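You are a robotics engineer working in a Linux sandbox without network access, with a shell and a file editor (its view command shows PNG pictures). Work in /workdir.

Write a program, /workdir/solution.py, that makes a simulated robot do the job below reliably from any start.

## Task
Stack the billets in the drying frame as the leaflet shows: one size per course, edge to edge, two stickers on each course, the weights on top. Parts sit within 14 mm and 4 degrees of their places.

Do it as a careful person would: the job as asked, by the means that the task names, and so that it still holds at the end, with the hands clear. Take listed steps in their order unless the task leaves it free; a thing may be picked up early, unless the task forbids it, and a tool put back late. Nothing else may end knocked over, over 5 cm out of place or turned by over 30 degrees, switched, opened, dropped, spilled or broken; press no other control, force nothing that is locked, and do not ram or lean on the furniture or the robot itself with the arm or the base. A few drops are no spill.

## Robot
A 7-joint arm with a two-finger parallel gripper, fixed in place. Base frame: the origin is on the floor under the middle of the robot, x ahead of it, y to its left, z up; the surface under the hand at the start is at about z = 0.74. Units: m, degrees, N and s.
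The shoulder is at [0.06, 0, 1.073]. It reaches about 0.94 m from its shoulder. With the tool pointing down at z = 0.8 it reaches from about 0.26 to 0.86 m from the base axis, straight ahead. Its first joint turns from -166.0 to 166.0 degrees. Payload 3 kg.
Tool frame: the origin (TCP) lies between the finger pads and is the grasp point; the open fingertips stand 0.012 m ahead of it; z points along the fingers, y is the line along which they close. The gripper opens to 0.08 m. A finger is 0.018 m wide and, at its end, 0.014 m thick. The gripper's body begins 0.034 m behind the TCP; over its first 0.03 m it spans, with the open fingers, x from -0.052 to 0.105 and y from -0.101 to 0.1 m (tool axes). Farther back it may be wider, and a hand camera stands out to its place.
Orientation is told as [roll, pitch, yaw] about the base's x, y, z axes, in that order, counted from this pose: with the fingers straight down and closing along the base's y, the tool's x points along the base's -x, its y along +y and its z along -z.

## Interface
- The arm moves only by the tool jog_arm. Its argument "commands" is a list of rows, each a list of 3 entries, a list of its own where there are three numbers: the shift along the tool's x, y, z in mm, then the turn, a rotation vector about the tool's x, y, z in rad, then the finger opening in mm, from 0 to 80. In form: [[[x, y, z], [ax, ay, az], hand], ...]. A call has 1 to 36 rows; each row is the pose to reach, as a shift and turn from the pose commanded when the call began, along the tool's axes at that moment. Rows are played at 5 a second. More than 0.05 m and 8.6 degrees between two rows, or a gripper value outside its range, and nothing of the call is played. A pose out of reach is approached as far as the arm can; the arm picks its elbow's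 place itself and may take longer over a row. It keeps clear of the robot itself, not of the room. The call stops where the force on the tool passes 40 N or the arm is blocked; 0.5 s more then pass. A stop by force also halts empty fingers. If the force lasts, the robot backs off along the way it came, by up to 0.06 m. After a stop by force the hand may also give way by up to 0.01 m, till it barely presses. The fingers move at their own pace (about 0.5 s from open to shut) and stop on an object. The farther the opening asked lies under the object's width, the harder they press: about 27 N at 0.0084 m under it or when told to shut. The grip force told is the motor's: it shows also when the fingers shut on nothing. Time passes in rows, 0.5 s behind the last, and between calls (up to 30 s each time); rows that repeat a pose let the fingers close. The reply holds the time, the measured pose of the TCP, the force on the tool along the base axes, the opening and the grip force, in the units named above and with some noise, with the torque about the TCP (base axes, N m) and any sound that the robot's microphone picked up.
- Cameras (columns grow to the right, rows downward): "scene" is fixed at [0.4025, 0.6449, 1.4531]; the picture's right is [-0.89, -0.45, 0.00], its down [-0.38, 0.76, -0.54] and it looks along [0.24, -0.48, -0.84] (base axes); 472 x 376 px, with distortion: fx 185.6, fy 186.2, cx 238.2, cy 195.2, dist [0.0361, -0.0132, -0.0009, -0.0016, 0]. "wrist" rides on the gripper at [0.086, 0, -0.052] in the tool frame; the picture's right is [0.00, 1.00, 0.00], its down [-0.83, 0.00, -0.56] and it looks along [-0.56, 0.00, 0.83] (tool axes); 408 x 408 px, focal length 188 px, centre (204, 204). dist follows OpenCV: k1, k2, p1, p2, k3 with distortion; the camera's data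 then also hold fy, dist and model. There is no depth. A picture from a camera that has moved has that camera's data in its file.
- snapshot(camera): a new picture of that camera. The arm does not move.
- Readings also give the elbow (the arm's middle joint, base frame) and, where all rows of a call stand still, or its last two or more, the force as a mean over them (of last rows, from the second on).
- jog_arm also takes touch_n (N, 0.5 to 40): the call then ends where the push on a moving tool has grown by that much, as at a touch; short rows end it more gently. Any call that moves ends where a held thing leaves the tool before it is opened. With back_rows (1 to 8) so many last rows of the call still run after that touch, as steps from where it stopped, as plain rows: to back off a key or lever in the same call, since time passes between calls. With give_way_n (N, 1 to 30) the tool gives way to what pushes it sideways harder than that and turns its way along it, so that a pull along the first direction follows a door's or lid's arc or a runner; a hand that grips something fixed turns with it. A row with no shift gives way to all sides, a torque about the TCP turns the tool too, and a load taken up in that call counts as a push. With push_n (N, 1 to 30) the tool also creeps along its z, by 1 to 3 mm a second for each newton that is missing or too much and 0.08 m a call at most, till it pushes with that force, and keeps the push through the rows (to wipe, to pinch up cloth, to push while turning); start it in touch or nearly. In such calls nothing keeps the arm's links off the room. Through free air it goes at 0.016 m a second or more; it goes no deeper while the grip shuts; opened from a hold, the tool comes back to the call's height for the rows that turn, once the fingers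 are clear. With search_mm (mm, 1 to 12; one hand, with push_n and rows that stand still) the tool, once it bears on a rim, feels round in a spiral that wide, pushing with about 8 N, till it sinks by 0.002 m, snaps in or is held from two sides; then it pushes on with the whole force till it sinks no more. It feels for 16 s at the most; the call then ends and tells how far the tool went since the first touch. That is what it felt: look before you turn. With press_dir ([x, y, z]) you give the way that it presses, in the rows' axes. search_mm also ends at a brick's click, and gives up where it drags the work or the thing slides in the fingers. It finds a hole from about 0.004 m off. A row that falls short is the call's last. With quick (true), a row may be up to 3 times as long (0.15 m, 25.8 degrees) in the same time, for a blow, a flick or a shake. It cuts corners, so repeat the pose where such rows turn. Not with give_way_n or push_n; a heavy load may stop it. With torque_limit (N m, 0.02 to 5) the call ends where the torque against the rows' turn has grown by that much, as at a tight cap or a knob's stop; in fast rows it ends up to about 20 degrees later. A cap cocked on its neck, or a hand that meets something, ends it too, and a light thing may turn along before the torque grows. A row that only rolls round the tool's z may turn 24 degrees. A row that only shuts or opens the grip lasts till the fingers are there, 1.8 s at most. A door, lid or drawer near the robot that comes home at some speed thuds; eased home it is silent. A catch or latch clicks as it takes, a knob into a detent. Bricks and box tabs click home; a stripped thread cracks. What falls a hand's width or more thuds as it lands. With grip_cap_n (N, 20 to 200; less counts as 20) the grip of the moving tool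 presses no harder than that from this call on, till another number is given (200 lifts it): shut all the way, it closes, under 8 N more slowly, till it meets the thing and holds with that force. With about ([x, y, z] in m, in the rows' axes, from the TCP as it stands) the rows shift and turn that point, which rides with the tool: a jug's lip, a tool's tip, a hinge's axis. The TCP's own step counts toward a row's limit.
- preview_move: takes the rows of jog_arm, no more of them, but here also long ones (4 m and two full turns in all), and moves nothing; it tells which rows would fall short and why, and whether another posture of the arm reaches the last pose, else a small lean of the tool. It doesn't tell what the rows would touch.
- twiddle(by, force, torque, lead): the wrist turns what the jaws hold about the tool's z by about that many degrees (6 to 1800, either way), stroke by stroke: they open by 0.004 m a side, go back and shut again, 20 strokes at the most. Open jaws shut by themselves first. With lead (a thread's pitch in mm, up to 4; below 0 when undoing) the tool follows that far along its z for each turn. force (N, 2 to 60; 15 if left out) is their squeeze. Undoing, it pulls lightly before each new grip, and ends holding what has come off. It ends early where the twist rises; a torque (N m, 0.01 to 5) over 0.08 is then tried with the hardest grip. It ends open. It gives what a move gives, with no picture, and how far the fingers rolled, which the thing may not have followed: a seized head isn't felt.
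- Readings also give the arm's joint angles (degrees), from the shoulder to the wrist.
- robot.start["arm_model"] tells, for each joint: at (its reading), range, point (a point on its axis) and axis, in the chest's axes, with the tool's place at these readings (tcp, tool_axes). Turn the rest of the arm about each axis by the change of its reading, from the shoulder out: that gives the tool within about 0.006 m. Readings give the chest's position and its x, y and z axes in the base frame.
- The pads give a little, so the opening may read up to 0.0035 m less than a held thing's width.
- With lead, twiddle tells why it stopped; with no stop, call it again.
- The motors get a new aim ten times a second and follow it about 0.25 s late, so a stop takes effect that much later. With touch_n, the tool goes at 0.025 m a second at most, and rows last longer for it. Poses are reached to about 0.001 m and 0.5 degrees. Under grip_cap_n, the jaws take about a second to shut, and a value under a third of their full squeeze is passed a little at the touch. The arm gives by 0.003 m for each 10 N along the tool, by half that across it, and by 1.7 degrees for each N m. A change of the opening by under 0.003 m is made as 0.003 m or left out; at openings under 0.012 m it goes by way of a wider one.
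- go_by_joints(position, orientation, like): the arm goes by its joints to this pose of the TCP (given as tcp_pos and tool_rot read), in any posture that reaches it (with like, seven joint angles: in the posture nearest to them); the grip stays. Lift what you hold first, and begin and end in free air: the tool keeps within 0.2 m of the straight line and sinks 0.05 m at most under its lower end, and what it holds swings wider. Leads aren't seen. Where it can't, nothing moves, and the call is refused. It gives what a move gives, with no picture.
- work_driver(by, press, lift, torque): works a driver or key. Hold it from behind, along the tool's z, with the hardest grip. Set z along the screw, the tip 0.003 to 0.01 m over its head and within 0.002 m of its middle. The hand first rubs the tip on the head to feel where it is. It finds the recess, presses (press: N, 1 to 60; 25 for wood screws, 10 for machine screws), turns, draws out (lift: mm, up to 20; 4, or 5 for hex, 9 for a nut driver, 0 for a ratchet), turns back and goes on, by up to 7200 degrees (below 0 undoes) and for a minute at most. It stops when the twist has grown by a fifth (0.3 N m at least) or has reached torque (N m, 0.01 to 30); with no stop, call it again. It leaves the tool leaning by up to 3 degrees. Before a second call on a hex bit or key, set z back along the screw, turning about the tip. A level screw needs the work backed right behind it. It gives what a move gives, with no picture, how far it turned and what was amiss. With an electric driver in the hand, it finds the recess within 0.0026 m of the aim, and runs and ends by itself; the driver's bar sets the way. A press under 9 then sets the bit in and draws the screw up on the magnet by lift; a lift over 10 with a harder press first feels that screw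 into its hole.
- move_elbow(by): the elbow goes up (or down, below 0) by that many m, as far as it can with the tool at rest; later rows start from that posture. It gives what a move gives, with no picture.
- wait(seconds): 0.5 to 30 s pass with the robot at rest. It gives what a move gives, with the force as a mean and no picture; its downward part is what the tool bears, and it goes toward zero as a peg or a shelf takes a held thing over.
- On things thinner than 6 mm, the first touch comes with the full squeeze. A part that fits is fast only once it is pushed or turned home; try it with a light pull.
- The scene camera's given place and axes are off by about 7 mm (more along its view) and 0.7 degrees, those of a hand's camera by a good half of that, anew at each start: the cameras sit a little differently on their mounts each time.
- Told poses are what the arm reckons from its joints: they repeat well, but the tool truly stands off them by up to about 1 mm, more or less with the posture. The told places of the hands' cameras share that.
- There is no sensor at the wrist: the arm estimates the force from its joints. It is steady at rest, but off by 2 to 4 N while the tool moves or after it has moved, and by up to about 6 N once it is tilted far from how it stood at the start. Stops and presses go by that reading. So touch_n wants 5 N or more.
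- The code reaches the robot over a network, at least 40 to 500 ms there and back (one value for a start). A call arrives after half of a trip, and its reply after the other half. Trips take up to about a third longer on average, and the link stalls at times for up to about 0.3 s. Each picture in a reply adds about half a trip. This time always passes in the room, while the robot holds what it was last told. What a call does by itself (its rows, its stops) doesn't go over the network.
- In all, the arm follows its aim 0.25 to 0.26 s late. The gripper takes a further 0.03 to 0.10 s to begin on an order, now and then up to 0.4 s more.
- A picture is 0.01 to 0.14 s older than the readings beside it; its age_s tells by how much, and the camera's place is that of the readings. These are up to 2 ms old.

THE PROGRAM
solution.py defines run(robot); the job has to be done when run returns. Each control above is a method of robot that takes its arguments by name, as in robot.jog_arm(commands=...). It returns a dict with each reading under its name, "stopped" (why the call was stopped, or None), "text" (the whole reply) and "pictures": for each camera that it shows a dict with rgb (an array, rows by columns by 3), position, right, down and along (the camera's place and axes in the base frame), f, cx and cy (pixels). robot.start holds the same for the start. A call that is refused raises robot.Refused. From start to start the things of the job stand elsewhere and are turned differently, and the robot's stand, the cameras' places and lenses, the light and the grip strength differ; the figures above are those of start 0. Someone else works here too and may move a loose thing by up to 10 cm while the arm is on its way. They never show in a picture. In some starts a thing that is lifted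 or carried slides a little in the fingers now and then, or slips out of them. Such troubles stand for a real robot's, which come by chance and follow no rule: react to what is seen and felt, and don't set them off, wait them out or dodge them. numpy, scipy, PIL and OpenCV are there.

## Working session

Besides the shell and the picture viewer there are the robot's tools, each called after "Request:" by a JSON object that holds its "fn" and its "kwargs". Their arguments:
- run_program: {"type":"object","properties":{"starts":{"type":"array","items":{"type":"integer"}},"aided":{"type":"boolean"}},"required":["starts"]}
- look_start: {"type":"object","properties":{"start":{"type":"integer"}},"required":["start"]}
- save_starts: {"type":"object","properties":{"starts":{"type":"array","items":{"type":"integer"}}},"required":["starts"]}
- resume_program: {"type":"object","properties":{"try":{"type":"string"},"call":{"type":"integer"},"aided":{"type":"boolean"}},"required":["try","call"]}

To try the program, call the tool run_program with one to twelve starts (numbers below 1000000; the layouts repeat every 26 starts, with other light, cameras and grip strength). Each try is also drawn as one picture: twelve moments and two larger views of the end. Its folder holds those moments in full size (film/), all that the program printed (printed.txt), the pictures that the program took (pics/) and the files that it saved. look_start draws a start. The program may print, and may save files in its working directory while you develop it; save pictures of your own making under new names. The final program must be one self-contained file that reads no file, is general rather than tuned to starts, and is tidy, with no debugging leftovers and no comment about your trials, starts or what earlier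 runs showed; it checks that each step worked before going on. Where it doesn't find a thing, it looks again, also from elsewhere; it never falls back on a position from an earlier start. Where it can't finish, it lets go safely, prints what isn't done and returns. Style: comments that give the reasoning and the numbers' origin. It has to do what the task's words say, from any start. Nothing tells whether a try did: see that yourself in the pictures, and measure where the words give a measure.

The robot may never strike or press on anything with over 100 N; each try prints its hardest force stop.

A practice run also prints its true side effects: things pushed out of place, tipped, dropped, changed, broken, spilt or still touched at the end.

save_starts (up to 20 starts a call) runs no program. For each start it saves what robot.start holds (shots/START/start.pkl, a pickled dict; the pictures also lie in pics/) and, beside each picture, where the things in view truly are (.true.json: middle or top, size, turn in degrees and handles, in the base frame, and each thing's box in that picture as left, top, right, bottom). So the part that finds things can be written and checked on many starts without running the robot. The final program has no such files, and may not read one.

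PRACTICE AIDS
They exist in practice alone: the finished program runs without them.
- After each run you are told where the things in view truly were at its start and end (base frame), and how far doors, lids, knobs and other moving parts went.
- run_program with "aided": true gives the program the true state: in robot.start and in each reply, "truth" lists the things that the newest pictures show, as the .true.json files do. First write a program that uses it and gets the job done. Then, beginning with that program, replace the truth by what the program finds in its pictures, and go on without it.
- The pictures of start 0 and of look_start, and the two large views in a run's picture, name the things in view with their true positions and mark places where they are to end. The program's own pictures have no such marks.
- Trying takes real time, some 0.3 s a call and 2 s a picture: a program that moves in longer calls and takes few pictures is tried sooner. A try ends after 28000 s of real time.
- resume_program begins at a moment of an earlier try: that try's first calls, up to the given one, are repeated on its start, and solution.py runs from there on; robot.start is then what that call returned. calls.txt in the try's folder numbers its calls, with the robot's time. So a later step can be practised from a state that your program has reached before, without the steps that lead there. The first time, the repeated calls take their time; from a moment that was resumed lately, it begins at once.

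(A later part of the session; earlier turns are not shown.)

```bash
cd /workdir && wc -l src/*.py && cat src/a_head.py src/b_geometry.py src/c_vision.py
```

```text
   45 src/a_head.py
  147 src/b_geometry.py
  209 src/c_vision.py
  251 src/d_find.py
  214 src/e_arm.py
  168 src/f_bench.py
  249 src/g_plan.py
  330 src/h_work.py
 1613 total
"""Stacks the billets, stickers and weights in the drying frame.

The wrist camera maps the bench. Every grip, push and set-down is checked against a box model of
the hand and of the room before it is made, and by touch or by a picture afterwards.
Lengths are in m and angles in rad unless a name or comment says otherwise.
"""
import contextlib
import functools
import itertools
from collections import Counter
from typing import NamedTuple

import cv2
import numpy as np
from scipy.optimize import least_squares
from scipy.spatial.transform import Rotation

# ---------------------------------------------------------------------------------- the job

TABLE = 0.74
# Length, width and height of the parts, as measured on the bench.
SIZES = {
    "square billet": (0.280, 0.035, 0.030),
    "narrow billet": (0.280, 0.044, 0.024),
    "wide billet": (0.280, 0.058, 0.018),
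    "sticker": (0.192, 0.025, 0.016),
    "weight": (0.244, 0.025, 0.014),
}
BILLETS = [kind for kind in SIZES if kind.endswith("billet")]
# The leaflet's steps, from the bottom up.
LAYERS = [("square billet", 5), ("sticker", 2), ("narrow billet", 4), ("sticker", 2),
          ("wide billet", 3), ("sticker", 2), ("weight", 2)]

# The frame's x runs along the billets. Two bearers lie across it, joined by two low rails, and
# a post stands on each end of each bearer. Stickers and weights lie right above the bearers.
BEARER_X, POST_Y = 0.100, 0.106
BEARER = (0.030, 0.250, 0.030)
RAIL = (0.170, 0.030, 0.015)
POST = (0.012, 0.012, 0.180)
HOLE = 0.015  # a weight has a hole this wide for each of two posts

# Bench top (depth, width) and leaflet board (height, width), which leans back from the robot.
BENCH = (0.80, 1.35)
LEAFLET = (0.30, 0.42)
LEAFLET_LEAN = np.radians(30)

# --------------------------------------------------------------------------------- geometry

UP = np.array([0.0, 0.0, 1.0])
SIGNS = np.array(list(itertools.product((-1.0, 1.0), repeat=3)))
PAIRS = np.triu_indices(7, 1)


def turn(axis, angle):
    """The matrix of a turn about "x", "y" or "z"."""
    i, j = {"x": (1, 2), "y": (2, 0), "z": (0, 1)}[axis]
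    matrix = np.eye(3)
    matrix[i, i] = matrix[j, j] = np.cos(angle)
    matrix[j, i], matrix[i, j] = np.sin(angle), -np.sin(angle)
    return matrix


def direction(heading):
    return np.array([np.cos(heading), np.sin(heading), 0.0])


def unit(vector):
    return vector / np.linalg.norm(vector)


def cross(a, b):
    """As numpy's, at a fifth of its cost on small arrays."""
    return a[..., [1, 2, 0]] * b[..., [2, 0, 1]] - a[..., [2, 0, 1]] * b[..., [1, 2, 0]]


def wrap(angle, period=2 * np.pi):
    return (angle + period / 2) % period - period / 2


class Box:
    """An oriented box. A part's x runs along its length, y across it and z up."""

    def __init__(self, centre, axes, size, kind=None):
        self.centre = np.array(centre, float)
        self.axes = axes
        self.size = np.array(size, float)
        self.kind = kind
        self.edges = (axes * (self.size / 2 + 1e-5)).T

    @classmethod
    def lying(cls, x, y, yaw, size, kind=None, floor=TABLE):
        return cls((x, y, floor + size[2] / 2), turn("z", yaw), size, kind)

    @property
    def yaw(self):
        return np.arctan2(self.axes[1, 0], self.axes[0, 0])

    @property
    def top(self):
        return self.centre[2] + self.size[2] / 2

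    def point(self, *local):
        return self.centre + self.axes @ local

    def local(self, points):
        return (points - self.centre) @ self.axes

    def at(self, shares):
        """Points that are given in half sizes from the middle."""
        return self.centre + (shares * self.size / 2) @ self.axes.T

    def corners(self):
        return self.at(SIGNS)

    def grown(self, by):
        return Box(self.centre, self.axes, self.size + 2 * np.asarray(by), self.kind)

    def shifted(self, by):
        return Box(self.centre + by, self.axes, self.size, self.kind)

    def facing(self, yaw):
        """The same lying box, named end for end if that brings its yaw nearer to this one."""
        return Box(self.centre, turn("z", yaw + wrap(self.yaw - yaw, np.pi)), self.size, self.kind)

    def along_with(self, old, new):
        """The box that stands to the new box as this one stands to the old."""
        return Box(new.point(*old.local(self.centre)), new.axes @ old.axes.T @ self.axes, self.size, self.kind)

    def inside(self, *local, size, kind=None):
        """A box with the same axes, placed by this box's coordinates."""
        return Box(self.point(*local), self.axes, size, kind)


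def gaps(these, those, sweep=(0, 0, 0)):
    """For each of those boxes the least gap to these, while these move by `sweep`; 0.05 at most.

    Two boxes are apart if they are apart along the cross product of some two of their edges.
    """
    least = np.full(len(those), 0.05)
    if not these or not those:
        return least
    half_sweep = np.asarray(sweep, float) / 2
    centres, edges = [[np.array([read(box) for box in boxes]) for boxes in (these, those)]
                      for read in (lambda box: box.centre, lambda box: box.edges)]
    apart = centres[0][:, None] + half_sweep - centres[1]
    extent = abs(edges[0]).sum(1)[:, None] + abs(edges[1]).sum(1) + abs(half_sweep)
    a, b = np.nonzero((abs(apart) - extent).max(2) < 0.05)
    if not len(a):
        return least
    spans = np.concatenate([edges[0][a], edges[1][b], np.tile(half_sweep, (len(a), 1, 1))], axis=1)
    normals = cross(spans[:, PAIRS[0]], spans[:, PAIRS[1]])
    lengths = np.linalg.norm(normals, axis=2, keepdims=True)
    normals /= np.maximum(lengths, 1e-14)
    along = abs(normals @ apart[a, b][..., None])[..., 0] - abs(normals @ spans.transpose(0, 2, 1)).sum(2)
    np.minimum.at(least, b, np.where(lengths[..., 0] > 1e-14, along, -np.inf).max(1))
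    return least


def gap(these, those, sweep=(0, 0, 0)):
    return gaps(these, those, sweep).min(initial=0.05)


def moved(old, new):
    """How far a frame's posts have shifted between two of its poses."""
    return max(np.linalg.norm(a.centre - b.centre) for a, b in zip(frame_posts(old), frame_posts(new)))


def frame_pieces(frame):
    """Bearers and rails of a frame that is given as a flat box at table height."""
    bearers = [frame.inside(s * BEARER_X, 0, BEARER[2] / 2, size=BEARER) for s in (-1, 1)]
    return bearers + [frame.inside(0, s * POST_Y, RAIL[2] / 2, size=RAIL) for s in (-1, 1)]


def frame_posts(frame):
    return [frame.inside(a * BEARER_X, b * POST_Y, POST[2] / 2, size=POST)
            for a in (-1, 1) for b in (-1, 1)]


def places(frame):
    """Where the leaflet puts each part, in the order of stacking."""
    boxes, floor = [], TABLE + BEARER[2]
    for kind, count in LAYERS:
        size = SIZES[kind]
        for k in np.arange(count) - (count - 1) / 2:
            x, y, yaw = (0, k * size[1], 0) if kind in BILLETS else (2 * k * BEARER_X, 0, np.pi / 2)
            boxes.append(Box.lying(*frame.point(x, y, 0)[:2], frame.yaw + yaw, size, kind, floor))
        floor += size[2]
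    return boxes


def flat(x, y, yaw, size=(0, 0)):
    return Box((x, y, TABLE), turn("z", yaw), (*size, 0))

# ----------------------------------------------------------------------------------- vision

# The wrist camera's nominal place and axes (right, down, along) in the tool frame.
CAMERA_AT = np.array([0.086, 0.0, -0.0515])
CAMERA_AXES = np.array([[0, -0.8269, -0.5623], [1, 0, 0], [0, -0.5623, 0.8269]])

# Maps of the bench: 2 mm cells, rows along the base's y and columns along its x.
CELL = 0.002
MAP_ORIGIN = np.array([-0.5, -1.2])
MAP_SHAPE = (1200, 900)


def to_cells(points):
    return (np.asarray(points)[..., :2] - MAP_ORIGIN) / CELL


def from_cells(cells):
    return np.asarray(cells) * CELL + MAP_ORIGIN


def fill(image, points, value=1):
    """Fills the convex hull of the points, which are given to a fraction of a pixel."""
    hull = cv2.convexHull(np.round(np.clip(points, -30000, 30000) * 8).astype(np.int32))
    cv2.fillConvexPoly(image, hull, value, shift=3)


def footprints(boxes):
    image = np.zeros(MAP_SHAPE, np.uint8)
    for box in boxes:
        fill(image, to_cells(box.corners()))
    return image > 0


def sample(image, pixels, outside):
    grid = pixels.reshape(len(pixels), -1, 2).astype(np.float32)
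    values = cv2.remap(image, grid, None, cv2.INTER_LINEAR, borderValue=outside)
    return values.reshape(pixels.shape[:-1])


class View:
    """One wrist picture. `mount` corrects the camera's told place and axes, in its own axes."""

    def __init__(self, picture, opening, mount):
        red, green, blue = picture["rgb"].astype(np.float32).transpose(2, 0, 1)
        # Everything on the bench is warmer than its blue top. The difference gives the sharpest
        # edges; the ratio is the same in shade and in light.
        self.warmth = red - blue
        self.tint = cv2.GaussianBlur(100 * (red - blue) / (red + blue + 40), (0, 0), 0.5)
        self.yellow = 100 * (2 * green - red - blue) / (red + green + blue + 60)
        # Red against the bench's own blue: about 1 on wood and 0.2 on steel.
        self.light = np.minimum(red / np.percentile(blue[self.tint <= np.percentile(self.tint, 15)], 50), 1)
        self.colours = [red, green, blue]
        self.focal = picture["f"]
        self.middle = np.array([picture["cx"], picture["cy"]]) - 0.5
        self.told_eye = np.array(picture["position"])
        told = np.column_stack([picture["right"], picture["down"], picture["along"]])
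        self.told_axes = Rotation.from_matrix(told).as_matrix()
        axes = self.told_axes @ CAMERA_AXES.T
        self.tool = Box(self.told_eye - axes @ CAMERA_AT, axes, (0, 0, 0))
        self.opening = opening
        self.set_mount(mount)

    def set_mount(self, mount):
        self.eye = self.told_eye + self.told_axes @ mount[:3]
        self.axes = self.told_axes @ Rotation.from_rotvec(mount[3:]).as_matrix()

    def project(self, points):
        local = (points - self.eye) @ self.axes
        return local[..., :2] / np.maximum(local[..., 2:], 1e-3) * self.focal + self.middle

    def hidden(self, boxes=()):
        """Pixels that the hand or one of the boxes covers."""
        half = self.opening / 2
        hand = [self.tool.inside(0, 0, -0.043, size=(0.066, 0.2, 0.022))]
        for side in (-1, 1):
            hand.append(self.tool.inside(0, side * (half + 0.007), 0, size=(0.03, 0.026, 0.036)))
            hand.append(self.tool.inside(0, side * (half + 0.018), -0.022, size=(0.03, 0.03, 0.036)))
        image = np.zeros(self.tint.shape, np.uint8)
        for box in [*hand, *boxes]:
            # A box that reaches behind the camera is cut off 10 mm before it.
            corners = box.corners()
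            depth = (corners - self.eye) @ self.axes[:, 2:] - 0.01
            if depth.max() > 0:
                a, b = np.nonzero((depth > 0) & (depth.T <= 0))
                cuts = (corners[b] * depth[a] - corners[a] * depth[b]) / (depth[a] - depth[b])
                fill(image, self.project(np.vstack([corners[depth[:, 0] > 0], cuts])))
        return image

    def from_above(self, image, height):
        """The image laid on the map at this height; NaN where it is seen too flatly or not at all."""
        lens = np.array([[self.focal, 0, self.middle[0]], [0, self.focal, self.middle[1]], [0, 0, 1]])
        plane = np.column_stack([(CELL, 0, 0), (0, CELL, 0), (*MAP_ORIGIN, height) - self.eye])
        laid = cv2.warpPerspective(image, lens @ self.axes.T @ plane, MAP_SHAPE[::-1],
                                   flags=cv2.INTER_LINEAR | cv2.WARP_INVERSE_MAP, borderValue=np.nan)
        near = np.zeros(MAP_SHAPE, np.uint8)
        radius = int(1.5 * (self.eye[2] - height) / CELL)
        cv2.circle(near, tuple(int(v) for v in to_cells(self.eye)), radius, 1, -1)
        laid[near == 0] = np.nan
        return laid


def maps(views, feature, boxes=(), heights=(0.004, 0.011)):
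    """A feature as each view sees it at these heights over the bench, but for what the boxes hide."""
    for view in views:
        image = np.where(view.hidden(boxes), np.nan, getattr(view, feature)).astype(np.float32)
        for height in heights:
            yield view.from_above(image, TABLE + height)


def carve(*arguments, **options):
    """The least value that any view sees at each cell of the map.

    A part hides the blue behind it in some views only, so the least tint leaves its footprint.
    Two heights within the thinnest part trim both its near and its far side.
    """
    return functools.reduce(np.fmin, maps(*arguments, **options))


def blend(*arguments, **options):
    """The mean over the views at each cell of the map: it evens out glare and the arm's shadow."""
    total = count = 0
    for laid in maps(*arguments, **options):
        total, count = total + np.nan_to_num(laid), count + np.isfinite(laid)
    return (total / np.maximum(count, 1)).astype(np.float32)


def outline(box, eye):
    """Points 8 mm apart on the edges that bound the box as the eye sees it, with their axes.

    The points are given in half sizes of the box.
    """
    seen = box.local(eye) / (box.size / 2)
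    points, along = [], []
    for k in range(3):
        i, j = (k + 1) % 3, (k + 2) % 3
        steps = np.linspace(-1, 1, 2 * max(int(box.size[k] / 0.008), 2) + 1)[1::2]
        for a, b in itertools.product((-1, 1), repeat=2):
            if (a * seen[i] > 1) != (b * seen[j] > 1):
                edge = np.empty((len(steps), 3))
                edge[:, i], edge[:, j], edge[:, k] = a, b, steps
                points.append(edge)
                along += [k] * len(steps)
    return np.vstack(points), np.array(along)


def find_edges(view, box, others, reach):
    """Seeks the step from warm to blue within `reach` pixels of the box's outline.

    Returns, for each outline point in plain view: its place on the box, the pixel of the step,
    the outward normal and whether there is a step at all.
    """
    local, along = outline(box, view.eye)
    points = box.at(local)
    pixels = view.project(points)
    tangent = view.project(points + 1e-3 * box.axes.T[along]) - pixels
    tangent /= np.linalg.norm(tangent, axis=1, keepdims=True) + 1e-9
    normal = tangent[:, ::-1] * (1, -1)
    inward = view.project(box.at(local * np.eye(3)[along]))
    normal *= np.sign(((pixels - inward) * normal).sum(1))[:, None]

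    def across(steps):
        return pixels[:, None] + np.asarray(steps)[:, None] * normal[:, None]

    steps = np.arange(-reach - 1, reach + 1.01, 0.5)
    profile = np.mean([sample(view.warmth, across(steps) + k * tangent[:, None], np.nan) for k in (-1.5, 0, 1.5)], axis=0)
    covered = sample(view.hidden(others).astype(np.float32), across([-2, 0, 2, 3.5]), 1).max(1)
    plain = (covered < 0.1) & np.isfinite(profile).all(1) & ((points - view.eye) @ view.axes[:, 2] > 0.02)
    drop = np.nan_to_num(profile[:, :-4] - profile[:, 4:])
    best = np.clip(drop.argmax(1), 1, drop.shape[1] - 2)
    before, peak, after = (drop[np.arange(len(best)), best + d] for d in (-1, 0, 1))
    offset = steps[best + 2] + 0.25 * (before - after) / np.minimum(before - 2 * peak + after, -1e-6)
    offset += 0.4  # the shade at a thing's foot puts the step this far inside its true outline
    # 5 grey levels stand out of the grain; scratches and shadows dim the blue by less than a fifth.
    blue = -np.nan_to_num(profile[np.arange(len(best)), best + 4])
    found = (peak > np.maximum(5, 0.2 * blue)) & (peak >= before) & (peak >= after)
    return local[plain], (pixels + offset[:, None] * normal)[plain], normal[plain], found[plain]


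def fit_edges(views, build, start, others, reaches):
    """Adjusts the numbers from which `build` makes boxes till their outlines lie on the edges.

    Returns the numbers and, for each outline point in plain view, its miss in pixels and whether
    it lies on an end.
    """
    numbers = np.array(start, float)
    for reach in reaches:
        boxes = build(numbers)
        edges = [(view, i, *find_edges(view, box, boxes[:i] + boxes[i + 1:] + others, reach))
                 for view in views for i, box in enumerate(boxes)]
        found = np.concatenate([edge[5] for edge in edges])
        ends = np.concatenate([abs(edge[2][:, 0]) == 1 for edge in edges])
        if found.sum() < 12:
            return numbers, np.full(len(found), np.inf), ends

        def misses(trial):
            boxes = build(trial)
            return np.concatenate([
                ((view.project(boxes[i].at(local)) - pixels) * normal).sum(1)
                for view, i, local, pixels, normal, _ in edges])

        # The weak pull towards the start holds what the edges in view leave open.
        numbers = least_squares(lambda trial: np.r_[misses(trial)[found], 20 * (trial - start)], numbers,
                                loss="cauchy", f_scale=max(reach / 5, 1.2), x_scale=1e-3, max_nfev=15).x
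    return numbers, np.where(found, abs(misses(numbers)), np.inf), ends


def hit_share(misses, within=2):
    return np.sum(misses < within) / max(len(misses), 1)
```

```bash
cd /workdir && cat src/d_find.py
```

```text
BLUE = -24  # the bench's tint is -35 to -50, that of all else over -15
LEAST_PATCH = 300  # cells; a quarter of a sticker


def opened(mask, width):
    """The mask without what is narrower than so many cells."""
    return cv2.morphologyEx(mask.astype(np.uint8), cv2.MORPH_OPEN, np.ones((width, width)))


def largest_patch(mask, join):
    """Map points of the largest patch in the mask; gaps up to `join` wide do not part it."""
    width = int(join / CELL) + 1
    mask = opened(mask, 3)
    count, labels = cv2.connectedComponents(cv2.dilate(mask, np.ones((width, width))))
    if count < 2:
        return np.zeros((0, 2))
    largest = np.bincount(labels[mask > 0]).argmax()
    return from_cells(np.argwhere((labels == largest) & (mask > 0))[:, ::-1])


def enclose(points):
    """The smallest flat rectangle round the points."""
    (x, y), size, angle = cv2.minAreaRect(points.astype(np.float32))
    return flat(x, y, np.radians(angle), size)


def find_bench(tint):
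    """The bench top as a flat box whose x points away from the robot, or None."""
    blue = largest_patch(tint < BLUE, join=0)
    if len(blue) * CELL ** 2 < 0.15:
        return None
    seen = enclose(blue)
    ahead = min(seen.yaw + np.arange(4) * np.pi / 2, key=lambda yaw: -seen.centre @ turn("z", yaw)[:, 0])
    axes = turn("z", ahead)
    local = blue @ axes[:2, :2]
    rim = 0.005  # the blue is worn off at least this far all round
    (front, right), left = local.min(0) - rim, local[:, 1].max() + rim
    x, y, _ = axes @ (front + BENCH[0] / 2, (left + right) / 2, 0)
    return flat(x, y, ahead, (BENCH[0], left - right))


def find_frame(views):
    """The frame to about a centimetre and a quarter turn, or None."""
    yellow = largest_patch(carve(views, "yellow", heights=[0.015]) > 4, join=0.03)  # wood and bench stay under 0
    if len(yellow) < 100:
        return None
    seen = enclose(yellow)
    return flat(*seen.centre[:2], seen.yaw) if np.all(abs(seen.size[:2] - 0.24) < 0.04) else None


def calibrate(views, rough):
    """Fits the frame's pose and the camera's mount together. Returns both and the share of hits.

    The frame is nearly square, so both quarter turns are tried: only one puts the high bearers
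    where the pictures show them.
    """
    def build(numbers):
        for view in views:
            view.set_mount(numbers[3:])
        return frame_pieces(flat(*numbers[:3]))

    fits = []
    for yaw in (rough.yaw, rough.yaw + np.pi / 2):
        numbers = np.r_[rough.centre[:2], yaw, np.zeros(6)]
        for reaches in ((12, 8), (5, 3, 2.5)):
            posts = [post.grown(0.003) for post in frame_posts(flat(*numbers[:3]))]
            numbers, misses, _ = fit_edges(views, build, numbers, posts, reaches)
        fits.append((flat(*numbers[:3]), numbers[3:], hit_share(misses, 1)))
    return max(fits, key=lambda fit: fit[2])


def refit_frame(views, frame, others):
    """The frame moved to where the pictures show it, and the misses of its outline."""
    posts = [post.grown(0.003) for post in frame_posts(frame)]
    numbers, misses, _ = fit_edges(views, lambda n: frame_pieces(flat(*n)), (*frame.centre[:2], frame.yaw),
                                   others + posts, (8, 4, 2.5))
    return flat(*numbers), misses


def leaflet_box(x, y, yaw):
    """The board whose lower edge has its middle at x, y."""
    axes = turn("z", yaw) @ turn("y", LEAFLET_LEAN - np.pi / 2)
    return Box((x, y, TABLE) + axes[:, 0] * LEAFLET[0] / 2, axes, (*LEAFLET, 0.004))


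def find_leaflet(views, bench, tint):
    """The leaflet's board, or None. Its foot is the nearest broad band on the bench with no blue."""
    cells = np.argwhere(footprints([bench.inside(0.18, 0, 0, size=(0.36, 1.0, 0))]))[:, ::-1]
    depth = (from_cells(cells) - bench.centre[:2]) @ bench.axes[:2, 0]
    gain = np.full(MAP_SHAPE, -1, np.float32)
    gain[cells[:, 1], cells[:, 0]] = np.where(tint[cells[:, 1], cells[:, 0]] > BLUE, 1 - 2 * depth, -1)
    _, band = max((best_cover(gain, cells, bench.yaw + swing, (0.08, LEAFLET[1], 0))
                   for swing in np.radians(np.arange(-20, 21))), key=lambda cover: cover[0])
    foot = band.point(-0.04, 0, 0)
    near = [view for view in views if np.linalg.norm((view.eye - foot)[:2]) < 0.5]
    numbers, *_ = fit_edges(near, lambda n: [leaflet_box(*n)], (*foot[:2], band.yaw), [], (6, 3))
    # A part beside the foot can draw the band sideways, so the side edges are sought along it.
    board = leaflet_box(*numbers)
    aside = max((step * board.axes[:, 1] for step in np.arange(-0.1, 0.1, 0.005)),
                key=lambda by: sum(find_edges(view, board.shifted(by), [], 3)[3].sum() for view in near))
    numbers, misses, _ = fit_edges(near, lambda n: [leaflet_box(*n)], numbers + (*aside[:2], 0), [], (5, 3))
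    return leaflet_box(*numbers) if hit_share(misses, 1.5) > 0.5 else None


def patches(mask):
    contours = cv2.findContours(mask, cv2.RETR_EXTERNAL, cv2.CHAIN_APPROX_NONE)[0]
    return [contour for contour in contours if cv2.contourArea(contour) > LEAST_PATCH]


def propose_parts(tint, light, ground, wanted):
    """Rough boxes of the wanted kinds that cover the patches on the open ground which are not blue."""
    ground = ground & np.isfinite(tint)
    over = np.nan_to_num(tint - np.median(tint[ground & (tint < BLUE)]))
    # Shaded gaps between parts read up to 15 over the plain blue, the black weights 20 or more. Steel
    # is also dark (0.6 at most, with its sheen) over a patch larger than any knot in the wood.
    steel = np.zeros(MAP_SHAPE, np.uint8)
    cv2.drawContours(steel, patches(opened(ground & (over > 17) & (light < 0.78), 5)), -1, 1, -1)
    steel = cv2.dilate(steel, np.ones((3, 3)))  # blurred with blue, black reads as blue, so steel looks too narrow
    # The edge of wood lies halfway between it and the blue beside it.
    level = np.maximum(cv2.blur(cv2.dilate(over, np.ones((9, 9))), (3, 3)), 22)
    wood = opened(ground & (over > 0.55 * level) & (steel == 0), 4)
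    boxes = []
    for dark, contour in [(dark, contour) for dark, mask in ((True, steel), (False, wood)) for contour in patches(mask)]:
        # A box gains by this patch and loses by blue; hidden ground and other patches hardly count.
        gain = np.where(ground, np.clip(3 * (over / level - 0.5), -1, -0.1), -0.1).astype(np.float32)
        cv2.drawContours(gain, [contour], 0, 1, -1)
        kinds = [kind for kind in wanted if (kind == "weight") == dark]
        corners = cv2.approxPolyDP(contour, 3, True)[:, 0]
        yaws = [np.arctan2(*side[::-1]) for side in corners - np.roll(corners, 1, 0) if np.hypot(*side) > 25]
        yaws += [enclose(from_cells(contour[:, 0])).yaw + k * np.pi / 2 for k in (0, 1)]
        while kinds:
            gain[footprints([box.grown(0.004) for box in boxes]) & (gain > 0)] = -0.1
            score, box = max((best_cover(gain, contour[:, 0], yaw, SIZES[kind], kind)
                              for yaw in yaws for kind in kinds), key=lambda cover: cover[0])
            if score < LEAST_PATCH:
                break
            boxes.append(box)
    return boxes


def best_cover(gain, cells, yaw, size, kind=None):
    """The box of this size and direction, near these cells, that holds the most gain."""
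    axes = turn("z", yaw)[:2, :2]
    span = [int(round(length / CELL)) for length in size[:2]]
    corner = (cells @ axes).min(0) - span
    shape = (cells @ axes).max(0) + span - corner
    turned = cv2.warpAffine(gain, np.c_[axes, axes @ corner], tuple(int(n) for n in shape),
                            flags=cv2.INTER_LINEAR | cv2.WARP_INVERSE_MAP)
    _, score, _, place = cv2.minMaxLoc(cv2.boxFilter(turned, -1, span, normalize=False))
    return score, Box.lying(*from_cells(axes @ (corner + place)), yaw, size, kind)


def nearest_views(views, box, count=6):
    return sorted(views, key=lambda view: np.linalg.norm(view.project(box.centre) - (204, 150))
                  + 300 * np.linalg.norm(view.eye - box.centre))[:count]


def refit(views, part, others, reaches=(5, 2.5)):
    """The part moved in its plane to where the pictures show it, and the share of hits.

    A part that lies off along its length still shows its sides, so the ends in view have to show
    too. A weight's hole, 20 mm from its end, can pass for that end, hence the further tries.
    """
    def build(numbers):
        return [Box((*numbers[:2], part.centre[2]), turn("z", numbers[2]), part.size, part.kind)]

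    fits = []
    for along in (0, 0.018, -0.018):
        numbers, misses, ends = fit_edges(views, build, (*part.point(along, 0, 0)[:2], part.yaw), others, reaches)
        end_hits = hit_share(misses[ends]) if ends.sum() > 2 else 0.5
        fits.append((build(numbers)[0], hit_share(misses) if end_hits > 0.4 else 0))
        if end_hits > 0.8 and fits[-1][1] > fits[0][1] - 0.05:
            return fits[-1]
    return fits[0]


def classify(views, rough, others):
    """The part that a rough box stands for, by its measured size. It may lie on its side."""
    numbers, *_ = fit_edges(views, lambda n: [Box.lying(*n[:3], n[3:])],
                           (*rough.centre[:2], rough.yaw, *rough.size), others, (6, 4, 2.5))
    # Widths are measured to 1 mm, heights to 2 mm and lengths, with an end hidden, to 10 mm.
    poses = [(kind, size) for kind, (length, width, height) in SIZES.items()
             if (kind == "weight") == (rough.kind == "weight")
             for size in ((length, width, height), (length, height, width))]
    kind, size = min(poses, key=lambda pose: np.linalg.norm((numbers[3:] - pose[1]) / (10, 1, 2)))
    return refit(views, Box.lying(*numbers[:3], size, kind), others, (3, 2.5))


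def find_parts(views, ground, fixed, wanted):
    """The parts that lie flat on the open ground; `wanted` counts how many of each kind there are."""
    tint, light = carve(views, "tint", fixed), blend(views, "light", fixed, [0.014])
    parts = []
    # A later round looks at what is left over, for the kinds that are still missing.
    for _ in range(3):
        missing = wanted - Counter(part.kind for part in parts)
        if not missing:
            break
        rough = propose_parts(tint, light, ground & ~footprints([part.grown(0.005) for part in parts]), missing)
        for box in rough:
            others = fixed + parts + [other for other in rough if other is not box]
            part, hits = classify(nearest_views(views, box), box, others)
            if hits > 0.7 and gap([part], parts) > -0.004:
                parts.append(part)
    return parts


def measure_held(view, weight):
    """How far a held weight has tilted in the fingers, and how far it lies off along its length.

    The fingers fix its sides. How far apart these look gives its depth and tilt, and the hole
    under the camera then gives its place along its length, to 3 mm.
    """
    def build(sink, tilt, aside, swing):
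        return Box(weight.point(0, aside, -sink), weight.axes @ turn("y", tilt) @ turn("z", swing), weight.size, weight.kind)

    def steps(pixels):
        """The change of colour along each row of pixels, over two pixels."""
        colours = np.array([sample(image, pixels, np.nan) for image in view.colours])
        return np.nan_to_num(np.linalg.norm(colours[..., 4:] - colours[..., :-4], axis=0))

    near = np.sign(weight.local(view.eye)[0])
    rim = np.array([(near * along, side, 1) for along in np.linspace(0.3, 0.75, 25) for side in (-1, 1)])
    offsets = np.arange(-8, 8.1, 0.5)
    numbers = np.zeros(4)
    for _ in range(2):
        rows = view.project(build(*numbers).at(rim))[:, None] + offsets[:, None] * (1, 0)
        edges = rows[np.arange(len(rim)), steps(rows).argmax(1) + 2, 0]
        numbers = least_squares(lambda trial: view.project(build(*trial).at(rim))[:, 0] - edges, numbers,
                                loss="cauchy", x_scale=1e-3).x
    seen = build(*numbers)
    along = np.arange(0.082, 0.12, 0.0002)
    change = steps(view.project(np.array([[seen.point(near * x, y, weight.size[2] / 2) for x in along]
                                          for y in (-0.001, 0, 0.001)]))).mean(0)
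    # The hole's near rim is the first step, and stands 25 times over the grain or more.
    strong = np.flatnonzero(change > max(8 * np.median(change), 0.25 * change.max()))
    hole = along[strong[0] + change[strong[0]:][:6].argmax() + 2] if len(strong) else np.inf
    note(" held", numbers[[0, 2]] * 1e3, np.degrees(numbers[[1, 3]]), hole * 1e3)  # DEV
    return abs(numbers[1]), abs(hole - (POST_Y - HOLE / 2))


def measure_course(view, course, others):
    """The billets of the top course as they lie, by the course's outline, and the share of hits."""
    def build(numbers):
        return [Box((x, y, billet.centre[2]), turn("z", yaw), billet.size, billet.kind)
                for billet, (x, y, yaw) in zip(course, numbers.reshape(-1, 3))]

    start = np.ravel([(*billet.centre[:2], billet.yaw) for billet in course])
    numbers, misses, _ = fit_edges([view], build, start, others, (10, 5, 3))
    return build(numbers), hit_share(misses)
```

```bash
cd /workdir && cat src/e_arm.py src/f_bench.py
```

```text
# ---------------------------------------------------------------------------------- the arm

SHOULDER = np.array([0.06, 0.0, 1.073])
COLUMN = Box(SHOULDER - 0.2 * UP, np.eye(3), (0.18, 0.22, 0.7))  # the robot's own first links
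FINGERS_DOWN = np.diag([-1.0, 1.0, -1.0])
OPEN = 0.08
TIP = 0.0127  # the fingertips stand this far ahead of the TCP
FINGER = 0.0145  # a finger's thickness over its first 17 mm
CRUISE = 0.99  # at this TCP height a held billet passes 40 mm over the posts


class Trouble(Exception):
    """A step did not go as planned, so the bench has to be looked at anew."""


class Pose(Box):
    """A pose of the TCP. The camera looks along the heading; a positive pitch lifts it."""

    def __init__(self, centre, heading, pitch=0.0, roll=0.0):
        axes = turn("z", heading) @ turn("y", pitch) @ turn("x", roll) @ FINGERS_DOWN
        super().__init__(centre, axes, (0, 0, 0))
        self.heading, self.pitch, self.roll = heading, pitch, roll

    def shifted(self, by):
        return Pose(self.centre + by, self.heading, self.pitch, self.roll)

    def at_height(self, z):
        return self.shifted(UP * (z - self.centre[2]))

    def is_like(self, other):
        return np.linalg.norm(self.centre - other.centre) < 0.005 and abs(self.axes - other.axes).max() < 0.06

    def polar(self):
        """Radius and bearing about the first joint, height, twist of the wrist, pitch and roll."""
        x, y, _ = self.centre - SHOULDER
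        bearing = np.arctan2(y, x)
        twist = wrap(self.heading - bearing - np.pi / 4) + np.pi / 4  # 45 degrees is the last joint's middle
        return np.array([np.hypot(x, y), bearing, self.centre[2], twist, self.pitch, self.roll])

    @classmethod
    def from_polar(cls, radius, bearing, z, twist, pitch, roll):
        centre = (SHOULDER[0] + radius * np.cos(bearing), radius * np.sin(bearing), z)
        return cls(centre, bearing + twist, pitch, roll)

    def along_with(self, old, new):
        """The pose that stands to the new box as this one stands to the old. Both lie level."""
        swing = new.yaw - old.yaw
        centre = new.centre + turn("z", swing) @ (self.centre - old.centre)
        return Pose(centre, self.heading + swing, self.pitch, self.roll)

    def wrist(self, towards=SHOULDER):
        """Where the fifth and sixth joints meet: 0.207 up the tool and 0.088 towards the arm."""
        x, y, _ = self.local(towards)
        return self.point(*(0.088 / np.hypot(x, y) * np.array([x, y])), -0.207)

    def forearm(self):
        """Boxes round the wrist and the forearm, with the elbow up. They bulge 0.13 to the left."""
        span = SHOULDER - self.wrist()
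        # The upper arm is 0.327 long and the forearm 0.393; its axis passes 12 degrees over the elbow.
        stretch = np.linalg.norm(span)
        rise = np.arccos(min((stretch ** 2 + 0.393 ** 2 - 0.327 ** 2) / (2 * stretch * 0.393), 1)) + np.radians(12)
        back = np.cos(rise) * unit(span) + np.sin(rise) * unit(UP - unit(span) * unit(span)[2])
        wrist = self.wrist(self.wrist() + back)
        left = unit(cross(self.axes[:, 2], back))
        level = unit(cross(left, UP))
        housing = Box(wrist + 0.037 * left, np.column_stack([level, left, cross(level, left)]), (0, 0, 0))
        link = Box(housing.centre + 0.22 * back, np.column_stack([back, left, cross(back, left)]), (0.32, 0.186, 0.1))
        # The housing is round, 0.104 across.
        return [link] + [housing.inside(0, 0, 0, size=(long, 0.186, high)) for long, high in ((0.04, 0.104), (0.08, 0.076))]

    def fold(self):
        """The wrist's distance from the first joint's axis. Under 0.215 the elbow has to swing out."""
        return np.linalg.norm((self.wrist() - SHOULDER)[:2])

    def reachable(self):
        """Stretched, the wrist is 0.719 from the shoulder, and the last joint turns 160 degrees each way.

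        The tightest fold, 0.17, is kept for work on the stack, where no other pose may be left.
        """
        twist = self.polar()[3]
        return (np.linalg.norm(self.wrist() - SHOULDER) < 0.713 and abs(twist - np.pi / 4) < np.radians(153)
                and self.fold() > (0.215 if self.centre[2] < 0.794 else 0.174 - 0.03 * min(np.cos(twist), 0)))

    def fingers(self, opening):
        # Thickness and span along the tool's z of the tip, the bend and the root.
        shape = [(FINGER, -0.005, TIP), (0.019, -0.012, -0.005), (0.027, -0.034, -0.012)]
        return [self.inside(0, side * (opening + thick) / 2, (z0 + z1) / 2, size=(0.019, thick, z1 - z0))
                for side in (-1, 1) for thick, z0, z1 in shape]

    def body(self):
        """The gripper behind its fingers, the camera with its bracket, and the arm's last links."""
        # Span along x, half width along y and span along z.
        shape = [(-0.021, 0.021, 0.101, -0.105, -0.034), (-0.032, 0.032, 0.07, -0.105, -0.034),
                 (-0.052, 0, 0.018, -0.09, -0.043), (0, 0.105, 0.015, -0.1, -0.04),
                 (-0.046, 0.046, 0.046, -0.29, -0.105)]
        boxes = [self.inside((x0 + x1) / 2, 0, (z0 + z1) / 2, size=(x1 - x0, 2 * half, z1 - z0))
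                 for x0, x1, half, z0, z1 in shape]
        return boxes + self.forearm()


class Arm:
    """Moves the tool through poses of the base frame, each time from where it is measured to be."""

    def __init__(self, robot):
        self.robot = robot
        self.opening = OPEN
        self.held = None  # a box in the tool's frame
        self.read(robot.start)

    def read(self, reply):
        roll, pitch, heading = np.radians(reply["tool_rot"])
        self.pose = Pose(reply["tcp_pos"], heading, pitch, roll)
        self.finger_gap = reply["finger_gap"]
        self.reply = reply

    def take(self, part):
        """From now on the part rides with the tool."""
        self.held = Box(self.pose.local(part.centre), self.pose.axes.T @ part.axes, part.size, part.kind)

    def carried(self, pose):
        """The held part, if any, as it would lie with the tool at this pose."""
        held = self.held
        return [Box(pose.point(*held.centre), pose.axes @ held.axes, held.size, held.kind)] if held else []

    def jog(self, poses, **options):
        """One call. Returns why it was stopped, if it was."""
        rows = [[(1000 * self.pose.local(pose.centre)).tolist(),
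                 Rotation.from_matrix(self.pose.axes.T @ pose.axes).as_rotvec().tolist(),
                 1000 * self.opening] for pose in poses]
        self.read(self.robot.jog_arm(commands=rows, **options))
        if self.held and self.finger_gap < 0.01:
            self.held = None
            raise Trouble("the part slipped out of the fingers")
        return self.reply["stopped"]

    def follow(self, path):
        """Runs through closely spaced poses in free air and checks that the arm got there."""
        path = path + path[-1:]  # a row at rest lets the arm settle
        while path:
            # A row's turn is a rotation vector from the call's first pose: keep it under a half turn.
            turns = [Rotation.from_matrix(self.pose.axes.T @ pose.axes).magnitude() for pose in path[:36]]
            count = next((i for i, angle in enumerate(turns) if angle > 2.9), len(turns))
            stopped = self.jog(path[:count])
            if stopped or np.linalg.norm(self.pose.centre - path[count - 1].centre) > 0.012:
                raise Trouble(stopped or "the arm fell short")
            path = path[count:]

    def wound(self):
        """Past the upright upper arm, joints 1 and 3 can wind up against each other, towards their stops."""
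        return abs(self.reply["joint angles"][2]) > 85

    def unwind(self):
        """At a radius of 0.53 the upper arm stands upright, so the two joints turn back with the tool at rest."""
        _, bearing, _, twist, _, _ = self.pose.polar()
        note(" unwind", self.reply["joint angles"])  # DEV
        self.jog(spaced([self.pose, Pose.from_polar(0.53, bearing, 1.05, twist, 0, 0)])[:36])
        self.raise_elbow()
        plain = [np.degrees(bearing), 0, 0, 125, 0, 55, -np.degrees(twist)]
        with contextlib.suppress(self.robot.Refused):
            self.read(self.robot.go_by_joints(position=self.reply["tcp_pos"], orientation=self.reply["tool_rot"], like=plain))
        note(" ->", self.reply["joint angles"][:3])  # DEV

    def raise_elbow(self):
        """Turns of the tool drag the elbow sideways; the model of the forearm has it upright."""
        left = direction(self.pose.polar()[1] + np.pi / 2)
        if abs((self.reply["elbow"] - self.pose.wrist()) @ left) > 0.045:
            self.read(self.robot.move_elbow(by=0.3))

    def line(self, goal):
        self.follow(spaced([self.pose, goal], straight=True))

    def feel(self, goal, force=6, step=0.0025):
        """Creeps straight to the goal. Returns whether something stopped the tool on the way."""
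        start = self.pose
        count = int(np.linalg.norm(goal.centre - start.centre) / step) + 1
        path = [goal.shifted((start.centre - goal.centre) * (1 - k / count)) for k in range(1, count + 1)] + [goal]
        for rows in (path[k:k + 36] for k in range(0, len(path), 36)):
            if self.jog(rows, touch_n=force):
                return True
            if np.linalg.norm(self.pose.centre - rows[-1].centre) > 0.006:
                raise Trouble("the arm fell short")
        return False

    def set_opening(self, opening):
        self.opening = float(np.clip(opening, 0, OPEN))
        self.jog([self.pose] * 2)


def spaced(corners, straight=False, step=0.04):
    """Poses from corner to corner, a row apart, with a gentle start and end.

    The way runs round the first joint, or straight. Rows may be 0.05 and 8.6 degrees apart.
    """
    if straight:
        first = corners[0]
        keys = np.array([[*pose.centre, first.heading + wrap(pose.heading - first.heading), pose.pitch, pose.roll]
                         for pose in corners])
    else:
        keys = np.array([pose.polar() for pose in corners])
    fine = np.vstack([np.linspace(a, b, 40, endpoint=False) for a, b in zip(keys, keys[1:])] + [keys[-1:]])

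    def pose_of(key):
        return Pose(key[:3], *key[3:]) if straight else Pose.from_polar(*key)

    poses = [pose_of(key) for key in fine]
    turns = Rotation.from_matrix([a.axes.T @ b.axes for a, b in zip(poses, poses[1:])]).magnitude()
    shifts = np.linalg.norm(np.diff([pose.centre for pose in poses], axis=0), axis=1)
    rows = np.r_[0, np.cumsum(np.maximum(shifts / step, turns / np.radians(7.5)))]
    pace = np.ones(int(rows[-1]) + 3)
    pace[[0, -1]], pace[[1, -2]] = 0.3, 0.7
    marks = np.cumsum(pace) / pace.sum() * rows[-1]
    return [pose_of(key) for key in np.column_stack([np.interp(marks, rows, column) for column in fine.T])]


# -------------------------------------------------------------------------- looking round


def found(thing, name):
    if thing is None:
        raise Trouble(f"{name} was not found")
    return thing


class Workplace:
    """What is known of the bench, and the moves that look at it."""

    def __init__(self, robot):
        self.robot = robot
        self.arm = Arm(robot)
        self.mount = np.zeros(6)
        self.bench = self.leaflet = self.frame = None
        self.loose = []
        self.stack = []
        self.surveys = 0

    def room(self):
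        """The leaflet, and the walls that stand 0.06 behind the bench and 0.08 from its ends."""
        if not self.bench:
            return []
        walls = [self.bench.inside(BENCH[0] / 2 + 0.06 + 0.05, 0, 0.4, size=(0.1, 2, 1))]
        walls += [self.bench.inside(0, side * (self.bench.size[1] / 2 + 0.075 + 0.05), 0.4, size=(2, 0.1, 1))
                  for side in (-1, 1)]
        return walls + ([self.leaflet] if self.leaflet else [])

    def fixtures(self):
        return self.room() + frame_posts(self.frame) + frame_pieces(self.frame)

    def screens(self):
        """The fixtures and the stack, which hide the bench in pictures. The posts blur 3 mm wider."""
        posts = [post.grown(0.003) for post in frame_posts(self.frame)]
        return posts + frame_pieces(self.frame) + self.stack + [self.leaflet]

    def rims(self):
        """The worn rim of the bench and the floor beyond it: no blue shows there."""
        depth, width = self.bench.size[:2] / 2 - 0.025
        return [self.bench.inside(-depth - 0.1, 0, 0, size=(0.2, 2, 0)),
                *[self.bench.inside(0, side * (width + 0.1), 0, size=(1, 0.2, 0)) for side in (-1, 1)]]

    def all_but(self, parts):
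        """All that can be mistaken for these parts' outline, or hide it."""
        return [box for box in self.loose + self.screens() + self.rims() if box not in parts]

    def holds(self, part):
        """Whether the part lies wholly on the bench."""
        return np.all(abs(self.bench.local(part.corners())[:, :2]) < self.bench.size[:2] / 2)

    def route(self, goal):
        """Up, over and down to the goal; the way bends towards the robot where the room is tight."""
        def clear(pose):
            held = self.arm.carried(pose)
            return (pose.reachable() and gap(pose.body() + held, self.room()) > 0.02
                    and gap(held, [COLUMN]) > 0.02)

        start = self.arm.pose
        height = max(CRUISE, min(start.centre[2], goal.centre[2]))
        over = [pose.at_height(max(height, pose.centre[2])) for pose in (start, goal)]
        if not all(map(clear, spaced(over)[2:-2])):
            over[1:1] = [Pose.from_polar(0.45, *pose.polar()[1:]) for pose in over]
        return spaced([start, *over, goal])

    def travel(self, goal):
        arm = self.arm
        try:
            arm.follow(self.route(goal))
        except Trouble:
            if arm.reply["stopped"] or not arm.wound():
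                raise
        if arm.wound():
            arm.unwind()
            arm.follow(self.route(goal))
        arm.raise_elbow()

    def look(self):
        return View(self.robot.snapshot(camera="wrist")["pictures"]["wrist"], self.arm.finger_gap, self.mount)

    def look_from(self, poses):
        """Pictures from those of the poses that the arm can safely take."""
        views = []
        for pose in poses:
            if pose.reachable() and gap(pose.body() + pose.fingers(OPEN), self.room()) > 0.03:
                self.travel(pose)
                views.append(self.look())
        return views

    def sweep(self, phase):
        """Pictures along an arc close round the robot, to both sides till the bench ends."""
        views = []
        for bearings in (np.arange(0, 111, 22), np.arange(-22, -111, -22)):  # beyond, the arm meets its stand
            for bearing in np.radians(bearings + 10 * phase * np.sign(bearings)):
                views += self.look_from([Pose.from_polar(0.42 + 0.05 * phase, bearing, 1.01, 0, 0.35, 0)])
                if np.mean(views[-1].tint[:200] < BLUE) < 0.12:
                    break
        return views

    def look_round_frame(self, frame):
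        bearing = Pose(frame.centre, 0).polar()[1]
        return self.look_from([Pose((*frame.centre[:2], 1.0), bearing + np.radians(twist))
                               for twist in (-90, 0, 90, 175)])

    def ring(self, radius, pitch, step, phase):
        """Poses on an arc about the robot, as far as it lies over the bench, starting at the nearer end."""
        poses = [Pose.from_polar(radius, bearing, 1.015, 0, pitch, 0)
                 for bearing in np.arange(-2.4, 2.4, step) + phase * step]
        poses = [pose for pose in poses if np.all(abs(self.bench.local(pose.centre)[:2]) < self.bench.size[:2] / 2 + 0.04)]
        here = self.arm.pose.polar()[1]
        return poses if abs(poses[0].polar()[1] - here) < abs(poses[-1].polar()[1] - here) else poses[::-1]

    def ground(self):
        """The map's cells where a loose part can be told from the bench."""
        behind_leaflet = flat(*self.leaflet.point(0.03, 0, 0)[:2], self.leaflet.yaw, (0.18, 0.5))
        covered = [behind_leaflet, *self.stack, *[piece.grown(0.005) for piece in frame_pieces(self.frame)]]
        return footprints([self.bench.grown((-0.02, -0.02, 0))]) & ~footprints(covered)

    def survey_frame(self, views):
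        """Measures the frame from four sides; while it is bare, the camera's mount too. Returns those views."""
        if self.stack:
            close = self.look_round_frame(self.frame)
            frame, misses = refit_frame(close, self.frame, self.stack + self.loose + self.rims())
            note(" frame", self.frame.local(frame.centre)[:2] * 1e3, np.degrees(frame.yaw - self.frame.yaw), len(misses), hit_share(misses))  # DEV
            # Half hidden by the stack it is measured to 1 mm only, so a lesser shift is not believed.
            if hit_share(misses) > 0.7 and moved(self.frame, frame) > 0.002:
                self.stack = [part.along_with(self.frame, frame) for part in self.stack]
                self.frame = frame
            return close
        rough = found(find_frame(views), "the frame")
        close = self.look_round_frame(rough)
        near = [view for view in views if np.linalg.norm((view.eye - rough.centre)[:2]) < 0.33]
        frame, mount, hits = calibrate(close + near, rough)
        note(" frame", hits)  # DEV
        if hits < 0.7:  # a good fit has 0.9
            raise Trouble("the frame's outline is not plain")
        self.frame, self.mount = frame.facing(self.bench.yaw - np.pi / 2), mount
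        return close

    def survey(self):
        """Maps the bench, each time from other places. It looks once more where parts are missing."""
        phase = 0.38 * self.surveys % 1
        self.surveys += 1
        if self.leaflet:
            views = self.look_from(self.ring(0.42, 0.35, 0.38, phase))
        else:
            views = self.sweep(phase)
            self.bench = found(find_bench(carve(views, "tint")), "the bench")
        views += self.survey_frame(views)
        wanted = Counter(part.kind for part in places(self.frame)[len(self.stack):])
        before = self.loose  # DEV
        for radius, pitch, offset in ((0.63, 0.2, 0), (0.55, 0, 0.5)):
            views += self.look_from(self.ring(radius, pitch, 0.25, phase + offset))
            for view in views:
                view.set_mount(self.mount)
            if not self.leaflet:
                tint = carve(views, "tint")
                self.bench = found(find_bench(tint), "the bench")
                self.leaflet = found(find_leaflet(views, self.bench, tint), "the leaflet")
            self.loose = find_parts(views, self.ground(), self.screens(), wanted)
            missing = wanted - Counter(part.kind for part in self.loose)
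            note("survey", dict(missing), [(p.kind, p.centre[:2] * 1e3, p.size[2] * 1e3) for p in self.loose if before and min([np.linalg.norm(p.centre - q.centre) for q in before] + [1]) > 0.006])  # DEV
            if not missing:
                break
        if before or missing: keep("resurvey", views, before, self.stack)  # DEV
```

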